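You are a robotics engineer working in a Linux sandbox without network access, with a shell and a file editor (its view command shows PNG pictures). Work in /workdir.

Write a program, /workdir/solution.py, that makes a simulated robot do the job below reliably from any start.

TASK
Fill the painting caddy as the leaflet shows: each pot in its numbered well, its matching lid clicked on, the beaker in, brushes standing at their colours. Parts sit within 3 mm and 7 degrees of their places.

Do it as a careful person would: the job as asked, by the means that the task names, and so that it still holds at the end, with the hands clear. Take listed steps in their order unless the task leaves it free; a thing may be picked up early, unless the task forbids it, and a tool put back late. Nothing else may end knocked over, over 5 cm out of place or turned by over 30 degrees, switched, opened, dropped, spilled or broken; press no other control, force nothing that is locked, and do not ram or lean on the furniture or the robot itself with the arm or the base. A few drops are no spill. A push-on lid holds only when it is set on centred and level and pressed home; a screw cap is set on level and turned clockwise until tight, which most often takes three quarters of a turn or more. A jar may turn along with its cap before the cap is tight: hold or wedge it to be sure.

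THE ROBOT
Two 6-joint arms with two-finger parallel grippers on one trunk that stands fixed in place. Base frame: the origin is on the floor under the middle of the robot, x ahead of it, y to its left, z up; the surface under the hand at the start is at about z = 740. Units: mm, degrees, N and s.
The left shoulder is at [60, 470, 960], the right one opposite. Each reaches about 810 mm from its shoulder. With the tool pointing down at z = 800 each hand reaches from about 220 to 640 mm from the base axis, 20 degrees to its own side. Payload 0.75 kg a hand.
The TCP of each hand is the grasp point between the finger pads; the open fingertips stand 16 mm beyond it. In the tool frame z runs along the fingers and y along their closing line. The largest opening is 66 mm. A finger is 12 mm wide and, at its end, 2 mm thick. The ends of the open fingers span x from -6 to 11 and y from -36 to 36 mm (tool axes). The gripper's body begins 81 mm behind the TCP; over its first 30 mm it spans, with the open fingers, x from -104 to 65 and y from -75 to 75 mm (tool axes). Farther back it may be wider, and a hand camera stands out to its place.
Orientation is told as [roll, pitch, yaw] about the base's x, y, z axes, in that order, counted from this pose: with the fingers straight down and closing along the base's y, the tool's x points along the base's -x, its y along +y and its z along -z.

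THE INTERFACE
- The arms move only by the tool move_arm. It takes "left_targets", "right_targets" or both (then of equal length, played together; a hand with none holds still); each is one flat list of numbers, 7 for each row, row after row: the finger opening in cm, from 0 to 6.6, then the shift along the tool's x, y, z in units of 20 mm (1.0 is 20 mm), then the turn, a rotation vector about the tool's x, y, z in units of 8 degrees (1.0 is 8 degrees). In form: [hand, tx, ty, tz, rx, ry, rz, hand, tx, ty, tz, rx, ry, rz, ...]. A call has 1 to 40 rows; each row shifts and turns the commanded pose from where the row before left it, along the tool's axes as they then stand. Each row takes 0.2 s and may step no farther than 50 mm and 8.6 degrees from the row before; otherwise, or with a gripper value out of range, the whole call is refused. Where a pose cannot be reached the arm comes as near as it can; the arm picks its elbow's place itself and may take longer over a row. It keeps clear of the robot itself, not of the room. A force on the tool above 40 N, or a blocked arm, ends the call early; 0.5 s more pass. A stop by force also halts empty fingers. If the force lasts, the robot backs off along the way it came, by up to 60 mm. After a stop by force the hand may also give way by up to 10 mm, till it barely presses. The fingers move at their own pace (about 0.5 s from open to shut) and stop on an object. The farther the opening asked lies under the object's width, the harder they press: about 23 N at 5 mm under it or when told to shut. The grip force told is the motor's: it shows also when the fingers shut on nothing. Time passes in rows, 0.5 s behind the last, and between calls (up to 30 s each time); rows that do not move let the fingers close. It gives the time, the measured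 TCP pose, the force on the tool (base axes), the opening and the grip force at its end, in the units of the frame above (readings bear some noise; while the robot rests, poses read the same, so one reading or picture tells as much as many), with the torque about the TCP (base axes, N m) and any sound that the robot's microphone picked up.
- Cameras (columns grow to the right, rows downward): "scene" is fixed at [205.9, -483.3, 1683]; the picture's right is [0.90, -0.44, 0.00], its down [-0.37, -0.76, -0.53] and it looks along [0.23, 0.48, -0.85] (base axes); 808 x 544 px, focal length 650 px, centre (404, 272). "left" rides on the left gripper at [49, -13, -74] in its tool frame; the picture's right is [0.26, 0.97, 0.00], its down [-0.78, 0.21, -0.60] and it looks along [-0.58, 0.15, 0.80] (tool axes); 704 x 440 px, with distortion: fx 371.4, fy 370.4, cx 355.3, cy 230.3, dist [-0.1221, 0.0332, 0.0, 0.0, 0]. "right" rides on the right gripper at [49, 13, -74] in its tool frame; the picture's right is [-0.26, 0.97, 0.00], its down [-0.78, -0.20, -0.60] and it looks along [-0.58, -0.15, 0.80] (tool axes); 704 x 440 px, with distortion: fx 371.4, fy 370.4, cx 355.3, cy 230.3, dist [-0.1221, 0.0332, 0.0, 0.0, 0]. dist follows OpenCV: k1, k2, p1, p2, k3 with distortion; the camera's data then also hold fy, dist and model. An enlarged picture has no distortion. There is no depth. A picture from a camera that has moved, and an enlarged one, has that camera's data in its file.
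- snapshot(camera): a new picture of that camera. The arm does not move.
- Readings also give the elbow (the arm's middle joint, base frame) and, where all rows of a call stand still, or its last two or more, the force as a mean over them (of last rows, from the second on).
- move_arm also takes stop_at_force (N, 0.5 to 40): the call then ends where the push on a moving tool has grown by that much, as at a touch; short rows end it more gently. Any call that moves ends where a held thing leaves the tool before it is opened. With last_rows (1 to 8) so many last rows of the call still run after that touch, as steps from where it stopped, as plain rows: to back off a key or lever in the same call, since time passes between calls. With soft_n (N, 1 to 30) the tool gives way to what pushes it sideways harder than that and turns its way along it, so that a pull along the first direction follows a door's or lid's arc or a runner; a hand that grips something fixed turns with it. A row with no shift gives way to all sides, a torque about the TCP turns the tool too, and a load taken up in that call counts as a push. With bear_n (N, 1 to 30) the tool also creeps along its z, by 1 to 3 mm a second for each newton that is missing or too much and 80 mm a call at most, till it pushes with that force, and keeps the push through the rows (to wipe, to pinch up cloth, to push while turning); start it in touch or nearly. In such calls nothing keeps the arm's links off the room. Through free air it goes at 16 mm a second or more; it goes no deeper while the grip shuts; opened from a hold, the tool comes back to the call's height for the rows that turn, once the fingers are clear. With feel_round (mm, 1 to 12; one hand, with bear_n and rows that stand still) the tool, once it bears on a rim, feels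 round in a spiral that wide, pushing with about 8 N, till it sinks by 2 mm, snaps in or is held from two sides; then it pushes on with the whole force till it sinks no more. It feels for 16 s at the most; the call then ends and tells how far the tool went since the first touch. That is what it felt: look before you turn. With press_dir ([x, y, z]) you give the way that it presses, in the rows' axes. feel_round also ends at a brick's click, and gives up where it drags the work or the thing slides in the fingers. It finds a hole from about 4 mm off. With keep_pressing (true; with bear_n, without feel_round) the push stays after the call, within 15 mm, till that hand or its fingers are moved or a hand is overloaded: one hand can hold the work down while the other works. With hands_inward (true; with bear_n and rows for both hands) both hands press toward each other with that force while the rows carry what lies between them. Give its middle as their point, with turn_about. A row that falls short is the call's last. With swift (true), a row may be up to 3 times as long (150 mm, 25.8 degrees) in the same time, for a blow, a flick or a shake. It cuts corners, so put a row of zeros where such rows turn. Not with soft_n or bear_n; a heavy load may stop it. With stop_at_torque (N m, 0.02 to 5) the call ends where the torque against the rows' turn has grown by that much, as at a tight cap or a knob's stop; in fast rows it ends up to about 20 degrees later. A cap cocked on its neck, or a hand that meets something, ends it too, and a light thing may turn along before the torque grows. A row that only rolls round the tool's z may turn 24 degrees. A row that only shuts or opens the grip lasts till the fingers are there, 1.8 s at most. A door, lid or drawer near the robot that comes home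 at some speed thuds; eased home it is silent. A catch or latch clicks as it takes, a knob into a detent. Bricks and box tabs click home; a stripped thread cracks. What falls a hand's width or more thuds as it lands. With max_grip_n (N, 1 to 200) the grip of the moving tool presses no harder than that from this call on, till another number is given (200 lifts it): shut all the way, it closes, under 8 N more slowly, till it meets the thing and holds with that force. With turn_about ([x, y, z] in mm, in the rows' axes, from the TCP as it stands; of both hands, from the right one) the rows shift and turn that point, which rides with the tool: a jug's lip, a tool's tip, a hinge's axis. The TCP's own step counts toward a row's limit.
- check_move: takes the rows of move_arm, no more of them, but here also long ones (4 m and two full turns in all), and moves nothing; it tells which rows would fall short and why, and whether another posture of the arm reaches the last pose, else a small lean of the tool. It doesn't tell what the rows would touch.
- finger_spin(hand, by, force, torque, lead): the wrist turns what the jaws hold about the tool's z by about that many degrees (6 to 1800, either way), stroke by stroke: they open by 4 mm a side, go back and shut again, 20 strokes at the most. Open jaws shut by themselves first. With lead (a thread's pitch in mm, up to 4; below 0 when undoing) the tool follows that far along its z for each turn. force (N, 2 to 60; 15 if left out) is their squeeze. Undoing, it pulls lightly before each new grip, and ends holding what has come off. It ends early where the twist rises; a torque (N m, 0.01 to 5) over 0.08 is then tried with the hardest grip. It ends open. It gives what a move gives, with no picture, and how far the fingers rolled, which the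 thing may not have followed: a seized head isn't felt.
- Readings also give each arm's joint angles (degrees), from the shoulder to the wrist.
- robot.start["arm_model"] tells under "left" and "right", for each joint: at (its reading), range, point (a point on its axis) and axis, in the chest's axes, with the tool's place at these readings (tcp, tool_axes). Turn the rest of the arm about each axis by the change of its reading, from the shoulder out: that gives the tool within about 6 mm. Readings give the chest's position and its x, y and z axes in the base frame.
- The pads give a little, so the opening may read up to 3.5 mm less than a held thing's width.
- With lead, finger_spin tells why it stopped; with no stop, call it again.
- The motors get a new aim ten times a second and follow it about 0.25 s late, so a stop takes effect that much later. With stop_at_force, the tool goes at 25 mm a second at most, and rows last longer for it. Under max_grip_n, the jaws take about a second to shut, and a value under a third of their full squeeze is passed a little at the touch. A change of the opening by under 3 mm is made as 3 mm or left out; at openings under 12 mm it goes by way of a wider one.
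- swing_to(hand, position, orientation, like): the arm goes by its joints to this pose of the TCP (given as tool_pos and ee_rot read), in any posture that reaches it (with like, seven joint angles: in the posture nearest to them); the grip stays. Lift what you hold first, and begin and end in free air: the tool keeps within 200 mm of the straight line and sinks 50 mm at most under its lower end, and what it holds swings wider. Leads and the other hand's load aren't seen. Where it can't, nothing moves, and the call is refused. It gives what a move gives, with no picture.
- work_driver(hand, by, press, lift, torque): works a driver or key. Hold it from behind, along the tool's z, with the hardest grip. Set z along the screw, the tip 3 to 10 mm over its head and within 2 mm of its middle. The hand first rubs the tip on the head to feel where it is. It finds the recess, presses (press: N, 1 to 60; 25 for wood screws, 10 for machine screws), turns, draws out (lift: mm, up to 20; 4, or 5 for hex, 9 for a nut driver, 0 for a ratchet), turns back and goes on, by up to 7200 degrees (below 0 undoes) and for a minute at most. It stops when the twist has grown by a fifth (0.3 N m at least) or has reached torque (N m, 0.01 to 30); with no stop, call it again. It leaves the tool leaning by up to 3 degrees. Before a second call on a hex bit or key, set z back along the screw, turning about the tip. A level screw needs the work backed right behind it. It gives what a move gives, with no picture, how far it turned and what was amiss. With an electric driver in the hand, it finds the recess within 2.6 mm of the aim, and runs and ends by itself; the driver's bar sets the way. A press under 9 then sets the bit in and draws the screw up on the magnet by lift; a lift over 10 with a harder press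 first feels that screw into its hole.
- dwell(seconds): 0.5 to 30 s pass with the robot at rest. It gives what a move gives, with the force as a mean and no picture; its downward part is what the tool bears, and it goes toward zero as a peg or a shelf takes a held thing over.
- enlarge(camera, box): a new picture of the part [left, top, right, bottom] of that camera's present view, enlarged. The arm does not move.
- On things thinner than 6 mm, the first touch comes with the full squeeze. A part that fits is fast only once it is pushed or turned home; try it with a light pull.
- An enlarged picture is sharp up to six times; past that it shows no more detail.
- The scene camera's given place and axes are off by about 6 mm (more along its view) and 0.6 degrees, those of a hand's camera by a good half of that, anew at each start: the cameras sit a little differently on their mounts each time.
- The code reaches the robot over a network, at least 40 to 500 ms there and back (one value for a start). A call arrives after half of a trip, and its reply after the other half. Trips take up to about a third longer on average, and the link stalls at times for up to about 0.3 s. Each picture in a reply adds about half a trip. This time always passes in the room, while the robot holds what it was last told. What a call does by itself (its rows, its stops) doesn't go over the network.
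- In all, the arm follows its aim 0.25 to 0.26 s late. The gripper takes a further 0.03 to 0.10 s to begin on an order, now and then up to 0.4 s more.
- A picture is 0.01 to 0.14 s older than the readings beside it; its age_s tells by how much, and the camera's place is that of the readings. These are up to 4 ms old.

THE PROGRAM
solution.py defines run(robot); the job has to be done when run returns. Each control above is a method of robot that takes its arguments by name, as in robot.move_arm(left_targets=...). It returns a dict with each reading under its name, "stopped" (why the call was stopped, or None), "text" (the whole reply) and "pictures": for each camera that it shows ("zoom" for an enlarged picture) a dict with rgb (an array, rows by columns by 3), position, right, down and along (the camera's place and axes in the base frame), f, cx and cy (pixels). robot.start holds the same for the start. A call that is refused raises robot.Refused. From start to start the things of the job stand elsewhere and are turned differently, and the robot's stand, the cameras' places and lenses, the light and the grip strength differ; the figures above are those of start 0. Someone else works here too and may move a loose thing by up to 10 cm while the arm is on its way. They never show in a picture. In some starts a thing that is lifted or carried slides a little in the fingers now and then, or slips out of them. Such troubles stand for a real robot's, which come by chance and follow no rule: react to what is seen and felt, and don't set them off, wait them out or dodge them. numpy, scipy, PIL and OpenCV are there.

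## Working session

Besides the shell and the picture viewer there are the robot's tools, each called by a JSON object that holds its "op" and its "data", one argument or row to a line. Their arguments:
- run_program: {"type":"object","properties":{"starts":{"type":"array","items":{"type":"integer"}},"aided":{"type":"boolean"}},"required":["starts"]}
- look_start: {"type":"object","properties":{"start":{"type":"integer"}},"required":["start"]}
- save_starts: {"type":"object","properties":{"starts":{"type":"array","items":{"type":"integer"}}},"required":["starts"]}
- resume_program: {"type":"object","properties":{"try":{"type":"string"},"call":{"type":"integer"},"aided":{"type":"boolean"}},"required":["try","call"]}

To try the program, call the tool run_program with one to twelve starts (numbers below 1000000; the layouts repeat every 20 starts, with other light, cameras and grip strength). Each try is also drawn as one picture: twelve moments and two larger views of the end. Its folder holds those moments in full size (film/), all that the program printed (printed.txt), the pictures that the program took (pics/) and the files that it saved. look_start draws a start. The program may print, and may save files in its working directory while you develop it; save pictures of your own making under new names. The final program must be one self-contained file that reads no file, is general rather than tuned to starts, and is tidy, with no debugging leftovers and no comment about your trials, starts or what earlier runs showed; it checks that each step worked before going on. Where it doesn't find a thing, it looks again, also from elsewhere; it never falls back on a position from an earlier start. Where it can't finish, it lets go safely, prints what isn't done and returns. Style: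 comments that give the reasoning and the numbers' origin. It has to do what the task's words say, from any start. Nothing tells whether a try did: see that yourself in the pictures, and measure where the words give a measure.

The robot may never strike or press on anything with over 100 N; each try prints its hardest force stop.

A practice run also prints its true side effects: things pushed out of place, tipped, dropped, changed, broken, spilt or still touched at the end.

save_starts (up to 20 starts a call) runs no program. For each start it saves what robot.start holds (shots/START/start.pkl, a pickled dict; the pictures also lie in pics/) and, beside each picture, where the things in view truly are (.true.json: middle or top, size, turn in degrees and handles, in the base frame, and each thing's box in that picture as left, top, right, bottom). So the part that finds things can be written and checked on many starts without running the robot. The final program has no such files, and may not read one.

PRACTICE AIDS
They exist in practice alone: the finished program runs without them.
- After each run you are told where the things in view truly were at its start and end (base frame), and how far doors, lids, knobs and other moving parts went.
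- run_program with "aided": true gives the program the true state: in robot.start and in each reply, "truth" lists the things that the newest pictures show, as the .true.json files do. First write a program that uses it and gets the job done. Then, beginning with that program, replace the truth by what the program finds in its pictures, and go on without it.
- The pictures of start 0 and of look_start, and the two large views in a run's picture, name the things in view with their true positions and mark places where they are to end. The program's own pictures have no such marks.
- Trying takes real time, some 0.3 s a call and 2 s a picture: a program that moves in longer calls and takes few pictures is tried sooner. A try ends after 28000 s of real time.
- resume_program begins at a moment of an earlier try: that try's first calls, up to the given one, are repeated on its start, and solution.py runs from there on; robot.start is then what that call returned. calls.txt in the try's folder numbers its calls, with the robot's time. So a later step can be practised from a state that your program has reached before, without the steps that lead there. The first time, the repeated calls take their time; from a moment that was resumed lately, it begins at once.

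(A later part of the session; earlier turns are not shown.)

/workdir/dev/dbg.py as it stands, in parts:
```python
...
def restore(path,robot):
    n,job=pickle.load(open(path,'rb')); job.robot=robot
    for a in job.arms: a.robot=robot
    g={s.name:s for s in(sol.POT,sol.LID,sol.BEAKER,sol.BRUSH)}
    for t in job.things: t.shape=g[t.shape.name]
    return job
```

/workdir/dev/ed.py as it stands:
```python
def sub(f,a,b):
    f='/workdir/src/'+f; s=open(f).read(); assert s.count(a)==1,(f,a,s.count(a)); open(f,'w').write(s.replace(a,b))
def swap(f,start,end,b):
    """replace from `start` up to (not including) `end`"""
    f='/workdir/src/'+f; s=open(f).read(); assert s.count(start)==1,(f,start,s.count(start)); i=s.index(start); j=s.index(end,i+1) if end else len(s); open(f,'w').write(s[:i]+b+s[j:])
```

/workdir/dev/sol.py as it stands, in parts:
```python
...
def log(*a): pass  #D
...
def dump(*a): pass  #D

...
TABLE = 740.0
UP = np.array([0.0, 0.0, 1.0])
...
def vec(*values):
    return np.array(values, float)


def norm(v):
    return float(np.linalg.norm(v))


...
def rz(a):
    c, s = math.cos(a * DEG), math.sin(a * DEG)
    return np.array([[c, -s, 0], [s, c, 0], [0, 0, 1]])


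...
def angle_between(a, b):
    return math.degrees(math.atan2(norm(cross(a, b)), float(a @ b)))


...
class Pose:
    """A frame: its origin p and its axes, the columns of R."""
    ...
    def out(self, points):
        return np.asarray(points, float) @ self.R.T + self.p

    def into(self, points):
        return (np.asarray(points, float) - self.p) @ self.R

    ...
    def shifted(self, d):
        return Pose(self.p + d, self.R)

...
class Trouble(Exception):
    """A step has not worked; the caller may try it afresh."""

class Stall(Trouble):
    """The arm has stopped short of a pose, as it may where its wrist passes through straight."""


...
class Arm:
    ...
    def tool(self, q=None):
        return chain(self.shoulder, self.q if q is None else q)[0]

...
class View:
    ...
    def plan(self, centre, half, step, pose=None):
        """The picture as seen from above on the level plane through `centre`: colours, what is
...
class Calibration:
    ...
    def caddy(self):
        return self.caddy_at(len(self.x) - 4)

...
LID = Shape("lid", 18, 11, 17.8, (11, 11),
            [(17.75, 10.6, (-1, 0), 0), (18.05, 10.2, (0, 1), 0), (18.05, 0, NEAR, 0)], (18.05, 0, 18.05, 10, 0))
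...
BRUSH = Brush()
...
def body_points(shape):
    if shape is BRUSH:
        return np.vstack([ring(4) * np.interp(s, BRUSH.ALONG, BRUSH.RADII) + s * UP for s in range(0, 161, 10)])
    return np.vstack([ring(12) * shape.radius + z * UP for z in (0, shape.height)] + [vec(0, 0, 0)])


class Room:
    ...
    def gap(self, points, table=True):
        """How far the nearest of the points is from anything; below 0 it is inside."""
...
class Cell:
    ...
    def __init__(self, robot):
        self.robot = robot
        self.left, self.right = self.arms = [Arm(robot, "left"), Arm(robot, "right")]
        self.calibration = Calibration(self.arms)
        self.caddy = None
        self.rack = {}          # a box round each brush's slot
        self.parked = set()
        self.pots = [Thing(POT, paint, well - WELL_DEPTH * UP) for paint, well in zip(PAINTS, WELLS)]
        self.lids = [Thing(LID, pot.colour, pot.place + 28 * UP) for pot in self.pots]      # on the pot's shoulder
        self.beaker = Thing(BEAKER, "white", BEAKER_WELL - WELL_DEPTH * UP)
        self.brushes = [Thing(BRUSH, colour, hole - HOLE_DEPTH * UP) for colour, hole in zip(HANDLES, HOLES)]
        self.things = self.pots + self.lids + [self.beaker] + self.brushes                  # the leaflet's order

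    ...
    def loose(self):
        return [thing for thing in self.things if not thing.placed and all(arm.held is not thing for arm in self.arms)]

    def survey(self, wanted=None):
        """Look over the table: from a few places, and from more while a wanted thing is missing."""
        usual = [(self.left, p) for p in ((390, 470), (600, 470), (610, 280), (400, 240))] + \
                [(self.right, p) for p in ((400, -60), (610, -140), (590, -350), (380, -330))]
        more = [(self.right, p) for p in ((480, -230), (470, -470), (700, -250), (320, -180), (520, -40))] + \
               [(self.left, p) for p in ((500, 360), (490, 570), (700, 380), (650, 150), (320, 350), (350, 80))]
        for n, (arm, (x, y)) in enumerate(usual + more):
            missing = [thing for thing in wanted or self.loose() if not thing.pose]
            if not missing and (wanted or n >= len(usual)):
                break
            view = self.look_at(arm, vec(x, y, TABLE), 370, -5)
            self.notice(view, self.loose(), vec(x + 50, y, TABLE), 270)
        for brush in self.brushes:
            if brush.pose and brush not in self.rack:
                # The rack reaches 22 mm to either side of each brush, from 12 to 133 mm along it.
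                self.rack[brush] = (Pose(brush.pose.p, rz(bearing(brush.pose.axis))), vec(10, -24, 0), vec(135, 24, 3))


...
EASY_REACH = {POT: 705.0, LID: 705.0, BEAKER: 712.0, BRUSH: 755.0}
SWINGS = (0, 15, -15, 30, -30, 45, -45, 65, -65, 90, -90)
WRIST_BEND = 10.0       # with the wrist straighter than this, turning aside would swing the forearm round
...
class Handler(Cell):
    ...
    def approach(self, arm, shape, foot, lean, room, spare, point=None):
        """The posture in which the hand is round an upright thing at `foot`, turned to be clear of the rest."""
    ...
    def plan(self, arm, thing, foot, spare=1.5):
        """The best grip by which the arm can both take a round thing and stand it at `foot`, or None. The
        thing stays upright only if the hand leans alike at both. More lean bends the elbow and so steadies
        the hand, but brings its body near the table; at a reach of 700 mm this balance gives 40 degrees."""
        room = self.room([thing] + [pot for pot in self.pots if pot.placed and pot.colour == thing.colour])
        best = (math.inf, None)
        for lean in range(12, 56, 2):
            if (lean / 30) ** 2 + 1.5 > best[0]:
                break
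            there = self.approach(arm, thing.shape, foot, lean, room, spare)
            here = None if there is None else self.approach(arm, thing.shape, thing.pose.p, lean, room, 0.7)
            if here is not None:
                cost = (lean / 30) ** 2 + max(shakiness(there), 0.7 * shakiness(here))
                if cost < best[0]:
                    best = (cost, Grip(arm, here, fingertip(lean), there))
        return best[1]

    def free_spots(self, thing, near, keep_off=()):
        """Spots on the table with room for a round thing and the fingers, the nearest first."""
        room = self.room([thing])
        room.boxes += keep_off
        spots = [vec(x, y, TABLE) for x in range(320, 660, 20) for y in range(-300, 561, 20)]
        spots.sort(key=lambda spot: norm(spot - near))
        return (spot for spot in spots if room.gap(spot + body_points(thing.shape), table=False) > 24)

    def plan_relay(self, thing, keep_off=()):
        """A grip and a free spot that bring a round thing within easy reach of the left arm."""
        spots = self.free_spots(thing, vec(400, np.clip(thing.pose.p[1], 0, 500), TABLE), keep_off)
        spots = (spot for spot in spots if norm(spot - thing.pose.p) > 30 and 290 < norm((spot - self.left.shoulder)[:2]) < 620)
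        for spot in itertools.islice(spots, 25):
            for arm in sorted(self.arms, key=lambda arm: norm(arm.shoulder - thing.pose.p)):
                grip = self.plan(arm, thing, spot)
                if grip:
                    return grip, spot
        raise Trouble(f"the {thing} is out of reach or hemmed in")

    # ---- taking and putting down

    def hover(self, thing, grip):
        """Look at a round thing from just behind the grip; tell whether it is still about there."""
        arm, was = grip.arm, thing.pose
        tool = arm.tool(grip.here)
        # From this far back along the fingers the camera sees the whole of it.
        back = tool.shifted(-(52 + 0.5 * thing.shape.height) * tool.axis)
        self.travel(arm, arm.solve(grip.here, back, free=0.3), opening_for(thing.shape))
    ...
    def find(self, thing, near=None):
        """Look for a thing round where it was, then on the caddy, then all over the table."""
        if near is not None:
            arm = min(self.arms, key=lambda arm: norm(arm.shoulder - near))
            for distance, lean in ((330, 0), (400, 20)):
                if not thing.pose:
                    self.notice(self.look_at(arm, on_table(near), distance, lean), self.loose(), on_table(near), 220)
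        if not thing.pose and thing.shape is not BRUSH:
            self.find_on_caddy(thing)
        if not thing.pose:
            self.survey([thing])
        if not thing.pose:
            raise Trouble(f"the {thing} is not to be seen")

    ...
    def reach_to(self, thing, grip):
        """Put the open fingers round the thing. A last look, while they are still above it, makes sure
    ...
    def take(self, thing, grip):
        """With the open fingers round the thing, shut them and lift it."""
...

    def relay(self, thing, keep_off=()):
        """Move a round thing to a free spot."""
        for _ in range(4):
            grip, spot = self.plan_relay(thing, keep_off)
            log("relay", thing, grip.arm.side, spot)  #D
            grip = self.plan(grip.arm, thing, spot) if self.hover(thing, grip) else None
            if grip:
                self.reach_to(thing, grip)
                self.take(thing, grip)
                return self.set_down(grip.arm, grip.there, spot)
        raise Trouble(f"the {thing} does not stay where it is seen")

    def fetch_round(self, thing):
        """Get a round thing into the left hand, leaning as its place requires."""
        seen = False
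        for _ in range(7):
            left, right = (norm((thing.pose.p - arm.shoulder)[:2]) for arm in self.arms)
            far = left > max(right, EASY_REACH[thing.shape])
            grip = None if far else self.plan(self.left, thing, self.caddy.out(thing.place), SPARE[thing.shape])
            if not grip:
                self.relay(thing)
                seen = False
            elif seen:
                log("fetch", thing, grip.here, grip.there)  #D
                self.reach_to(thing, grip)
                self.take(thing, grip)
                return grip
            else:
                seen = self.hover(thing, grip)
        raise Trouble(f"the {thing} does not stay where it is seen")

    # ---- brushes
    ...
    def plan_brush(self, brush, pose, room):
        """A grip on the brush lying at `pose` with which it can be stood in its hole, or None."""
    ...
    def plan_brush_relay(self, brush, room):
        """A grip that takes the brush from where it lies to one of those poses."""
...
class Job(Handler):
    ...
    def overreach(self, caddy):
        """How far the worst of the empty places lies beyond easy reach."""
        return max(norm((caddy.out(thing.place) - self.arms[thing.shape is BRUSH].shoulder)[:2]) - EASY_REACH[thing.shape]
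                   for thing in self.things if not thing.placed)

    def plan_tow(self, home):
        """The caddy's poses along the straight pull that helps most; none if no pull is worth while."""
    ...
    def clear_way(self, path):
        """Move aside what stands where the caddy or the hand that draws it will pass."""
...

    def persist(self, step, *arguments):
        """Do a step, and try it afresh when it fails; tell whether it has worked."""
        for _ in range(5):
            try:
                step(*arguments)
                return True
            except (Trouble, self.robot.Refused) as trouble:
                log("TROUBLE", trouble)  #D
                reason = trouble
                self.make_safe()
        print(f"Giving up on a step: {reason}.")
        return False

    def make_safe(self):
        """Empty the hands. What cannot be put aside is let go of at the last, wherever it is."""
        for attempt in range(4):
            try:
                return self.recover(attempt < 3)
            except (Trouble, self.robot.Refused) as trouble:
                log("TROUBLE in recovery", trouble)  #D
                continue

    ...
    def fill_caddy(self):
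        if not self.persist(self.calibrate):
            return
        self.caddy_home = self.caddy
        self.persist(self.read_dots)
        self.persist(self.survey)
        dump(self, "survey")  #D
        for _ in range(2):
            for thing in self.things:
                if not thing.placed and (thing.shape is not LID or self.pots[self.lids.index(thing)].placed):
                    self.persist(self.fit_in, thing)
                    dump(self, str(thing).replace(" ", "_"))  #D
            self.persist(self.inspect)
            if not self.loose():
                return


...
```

View /workdir/tmp/m.png

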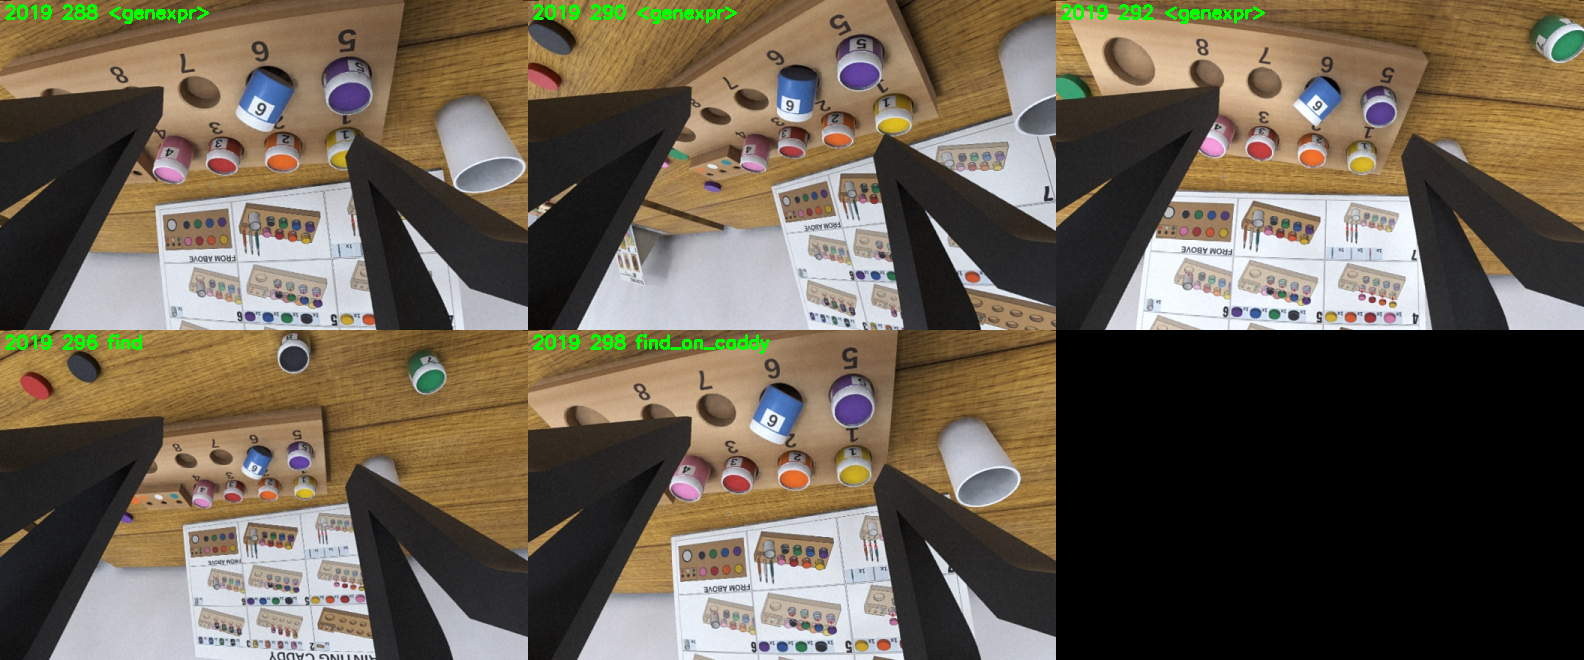

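```bash
cd /workdir/dev; python3 - <<'EOF'
from ed import *
sub('10_geometry.py','''class Stall(Trouble):''','''class Lost(Trouble):
    """A thorough search has failed, so there is no use in trying again at once."""


class Stall(Trouble):''')
sub('80_job.py','''raise Trouble(f"the {thing} is not to be seen")''','''raise Lost(f"the {thing} is not to be seen")''')
sub('70_cell.py','''        self.parked = set()
''','''        self.parked = set()
        self.survey_views = itertools.cycle([(370, -5), (300, 12), (420, 5)])       # distance and lean
''')
sub('70_cell.py','''        for n, (arm, (x, y)) in enumerate(usual + more):''','''        distance, lean = next(self.survey_views)
        for n, (arm, (x, y)) in enumerate(usual + more):''')
sub('70_cell.py','vec(x, y, TABLE), 370, -5)','vec(x, y, TABLE), distance, lean)')
swap('80_job.py','    def plan_relay(','    # ---- taking and putting','''    def can_take(self, thing, without=()):
        """Whether an arm could get its fingers round a round thing if those others were not there."""
        room = self.room([thing, *without])
        return any(self.approach(arm, thing.shape, thing.pose.p, lean, room, 0.7) is not None
                   for arm in self.arms for lean in LEANS)

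    def plan_relay(self, thing, keep_off=()):
        """A grip and a free spot that bring a round thing within easy reach of the left arm, or None."""
        spots = self.free_spots(thing, vec(400, np.clip(thing.pose.p[1], 0, 500), TABLE), keep_off)
        spots = (spot for spot in spots if norm(spot - thing.pose.p) > 30 and 290 < norm((spot - self.left.shoulder)[:2]) < 620)
        for spot in itertools.islice(spots, 25 if self.can_take(thing) else 0):
            for arm in sorted(self.arms, key=lambda arm: norm(arm.shoulder - thing.pose.p)):
                grip = self.plan(arm, thing, spot)
                if grip:
                    return grip, spot
        return None

''')
sub('80_job.py','for lean in range(12, 56, 2):','for lean in LEANS:')
sub('80_job.py','''SWINGS = (''','''LEANS = range(12, 56, 2)
SWINGS = (''')
swap('80_job.py','    def relay(','    def fetch_round','''    def relay(self, thing, keep_off=()):
        """Move a round thing to a free spot."""
        for _ in range(5):
            way = self.plan_relay(thing, keep_off)
            if not way:
                self.make_room(thing, keep_off)
                continue
            grip, spot = way
            log("relay", thing, grip.arm.side, spot)  #D
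            grip = self.plan(grip.arm, thing, spot) if self.hover(thing, grip) else None
            if grip:
                self.reach_to(thing, grip)
                self.take(thing, grip)
                return self.set_down(grip.arm, grip.there, spot)
        raise Trouble(f"the {thing} cannot be moved")

    def make_room(self, thing, keep_off):
        """Move away a neighbour that hems a thing in: one that would set it free, else the nearest."""
        def distance(other):
            return norm(other.pose.p - thing.pose.p)

        keep_off = [*keep_off, (thing.pose, vec(-70, -70, 0), vec(70, 70, 70))]
        near = [other for other in self.loose()
                if other is not thing and other.shape is not BRUSH and other.pose and distance(other) < 160]
        for other in sorted(near, key=lambda other: (not self.can_take(thing, [other]), distance(other))):
            if self.plan_relay(other, keep_off):
                log("make room for", thing, other)  #D
                return self.relay(other, keep_off)
        raise Trouble(f"the {thing} is out of reach or hemmed in")

''')
swap('90_job.py','    def persist(','    def make_safe','''    def persist(self, step, *arguments):
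        """Do a step, and try it afresh when it fails; tell whether it has worked."""
        for _ in range(4):
            try:
                step(*arguments)
                return True
            except (Trouble, self.robot.Refused) as trouble:
                log("TROUBLE", trouble)  #D
                reason = trouble
                self.make_safe()
                if isinstance(trouble, Lost):
                    break
        print(f"A step has not worked: {reason}.")
        return False

''')
swap('90_job.py','''        for _ in range(2):
            for thing in self.things:''','''            self.persist(self.inspect)''','''        for _ in range(2):
            # What fails gets a second turn before the next of the leaflet's stages begins.
            for thing in 2 * self.pots + 2 * self.lids + 2 * [self.beaker] + 2 * self.brushes:
                if not thing.placed and (thing.shape is not LID or self.pots[self.lids.index(thing)].placed):
                    self.persist(self.fit_in, thing)
                    dump(self, str(thing).replace(" ", "_"))  #D
''')
EOF
python3 build.py
cat > p3.py <<'EOF'
"""offline planner test on surveyed layouts, with noise and optional moved things"""
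from sol import *
import sol,dbg,glob,pickle,sys,time
np.set_printoptions(precision=0,suppress=True,linewidth=220)
def lean(arm,q): return round(angle_between(arm.tool(q).axis,-UP))
def simulate(path,seed,moves):
    rng=np.random.default_rng(seed); J=dbg.restore(path,None); out=[]
    J.survey_views=None
    for t in J.things:
        if t.pose: t.pose=t.pose.shifted(np.r_[rng.normal(0,1,2),0])
    J.hover=lambda t,g:True; J.reach_to=lambda t,g:None; cur=[]
    J.take=lambda t,g:cur.append(t)
    def set_down(arm,q,spot): cur[-1].pose=Pose(spot)
    J.set_down=set_down
    sol.log=lambda *a: out.append(' '.join(map(str,a))) if a[0].startswith('make') else None
    try:
        if J.overreach(J.caddy)>7:
            p=J.plan_tow(J.caddy)
            if p: J.clear_way(p); J.caddy=p[-1]
    except Trouble as e: out.append('FAIL tow %s'%e)
    moved=set(rng.choice(17,moves,replace=False))
    for k,t in enumerate(J.things):
        if t.pose:
            if k in moved:
                for _ in range(100):
                    p=t.pose.p+rng.uniform(30,100)*rz(rng.uniform(0,360))[:,0]
                    if J.room([t]).gap(p+body_points(t.shape),table=False)>10 and 310<p[0]<740 and min(norm((p-a.shoulder)[:2]) for a in J.arms)<740: t.pose=Pose(p); break
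            try:
                if t.shape is BRUSH:
                    room=J.room([t],rack=False); J.plan_brush(t,t.pose,room) or J.plan_brush_relay(t,room)
                else: J.fetch_round(t)
            except Trouble as e: out.append('FAIL(%s at %s: %s)'%(t,J.caddy.into(t.pose.p)[:2],e))
        else: out.append('unseen %s'%t)
        t.placed=True
    return out
if __name__=='__main__':
    seen={}
    for f in sorted(glob.glob('../runs/*/survey.job')):
        if int(f.split('/')[2][:3])>=16: seen[int(f.split('start')[1].split('/')[0])%20]=f
    for i,f in sorted(seen.items()):
        for seed in range(int(sys.argv[1])):
            t0=time.time(); print(i,seed,simulate(f,seed*100+i,int(sys.argv[2])),'%.0fs'%(time.time()-t0),flush=True)
EOF
timeout 550 python3 p3.py 1 0
```

```text
0 0 [] 2sTraceback (most recent call last):
  File "/workdir/dev/p3.py", line 42, in <module>
    t0=time.time(); print(i,seed,simulate(f,seed*100+i,int(sys.argv[2])),'%.0fs'%(time.time()-t0),flush=True)
                                 ~~~~~~~~^^^^^^^^^^^^^^^^^^^^^^^^^^^^^^^
  File "/workdir/dev/p3.py", line 31, in simulate
    else: J.fetch_round(t)
          ~~~~~~~~~~~~~^^^
  File "/workdir/dev/sol.py", line 1646, in fetch_round
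    grip = None if far else self.plan(self.left, thing, self.caddy.out(thing.place), SPARE[thing.shape])
                            ~~~~~~~~~^^^^^^^^^^^^^^^^^^^^^^^^^^^^^^^^^^^^^^^^^^^^^^^^^^^^^^^^^^^^^^^^^^^
  File "/workdir/dev/sol.py", line 1423, in plan
    room = self.room([thing] + [pot for pot in self.pots if pot.placed and pot.colour == thing.colour])
  File "/workdir/dev/sol.py", line 1126, in room
    boxes = (caddy_boxes(self.caddy) if self.caddy else []) + (list(self.rack.values()) if rack else [])
                                                                    ^^^^^^^^^^^^^^^^
AttributeError: 'list' object has no attribute 'values'
```

```bash
cd /workdir/dev; sed -i 's/    J.survey_views=None/    J.survey_views=None\n    if isinstance(J.rack,list): J.rack=dict(zip(J.brushes,J.rack))/' p3.py; (timeout 550 python3 p3.py 1 0 > ../tmp/p3a.txt 2>&1 &) ; timeout 550 python3 p3.py 4 6 | grep -v '\[\]'; cat ../tmp/p3a.txt
```

```text
2 2 ['make room for green lid black lid', 'FAIL(green lid at [121. 114.]: the green lid is out of reach or hemmed in)'] 3s
7 1 ['make room for orange lid pink lid', 'make room for orange lid green lid', 'make room for orange lid black lid', 'FAIL(orange lid at [138. 140.]: the orange lid is out of reach or hemmed in)'] 3s
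7 2 ['make room for orange lid pink lid', 'make room for orange lid green lid', 'make room for orange lid black lid', 'FAIL(orange lid at [139. 139.]: the orange lid is out of reach or hemmed in)'] 3s
7 3 ['make room for orange lid pink lid', 'make room for orange lid green lid', 'make room for orange lid black lid', 'FAIL(orange lid at [138. 141.]: the orange lid is out of reach or hemmed in)'] 2s
15 0 ['make room for orange lid green lid', 'make room for orange lid purple lid', 'FAIL(orange lid at [180. 109.]: the orange lid is out of reach or hemmed in)'] 2s
18 0 ['unseen purple pot', 'unseen black pot', 'unseen pink lid'] 1s
18 1 ['unseen purple pot', 'unseen black pot', 'unseen pink lid'] 1s
18 2 ['unseen purple pot', 'unseen black pot', 'unseen pink lid'] 1s
18 3 ['unseen purple pot', 'unseen black pot', 'make room for orange lid purple lid', 'unseen pink lid'] 2s
0 0 [] 2s
1 0 [] 2s
2 0 [] 3s
3 0 [] 2s
4 0 [] 2s
5 0 [] 2s
6 0 [] 3s
7 0 [] 2s
8 0 [] 3s
9 0 [] 2s
10 0 [] 2s
11 0 [] 2s
12 0 [] 2s
13 0 [] 2s
14 0 [] 2s
15 0 [] 2s
16 0 [] 2s
17 0 [] 2s
18 0 ['unseen purple pot', 'unseen black pot', 'make room for orange lid purple lid', 'unseen pink lid'] 2s
19 0 [] 2s
```

```bash
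cd /workdir/dev; echo "import sys; sys.path.insert(0,'/workdir/dev'); from e9 import run" > ../solution.py
```

```text
(no output)
```

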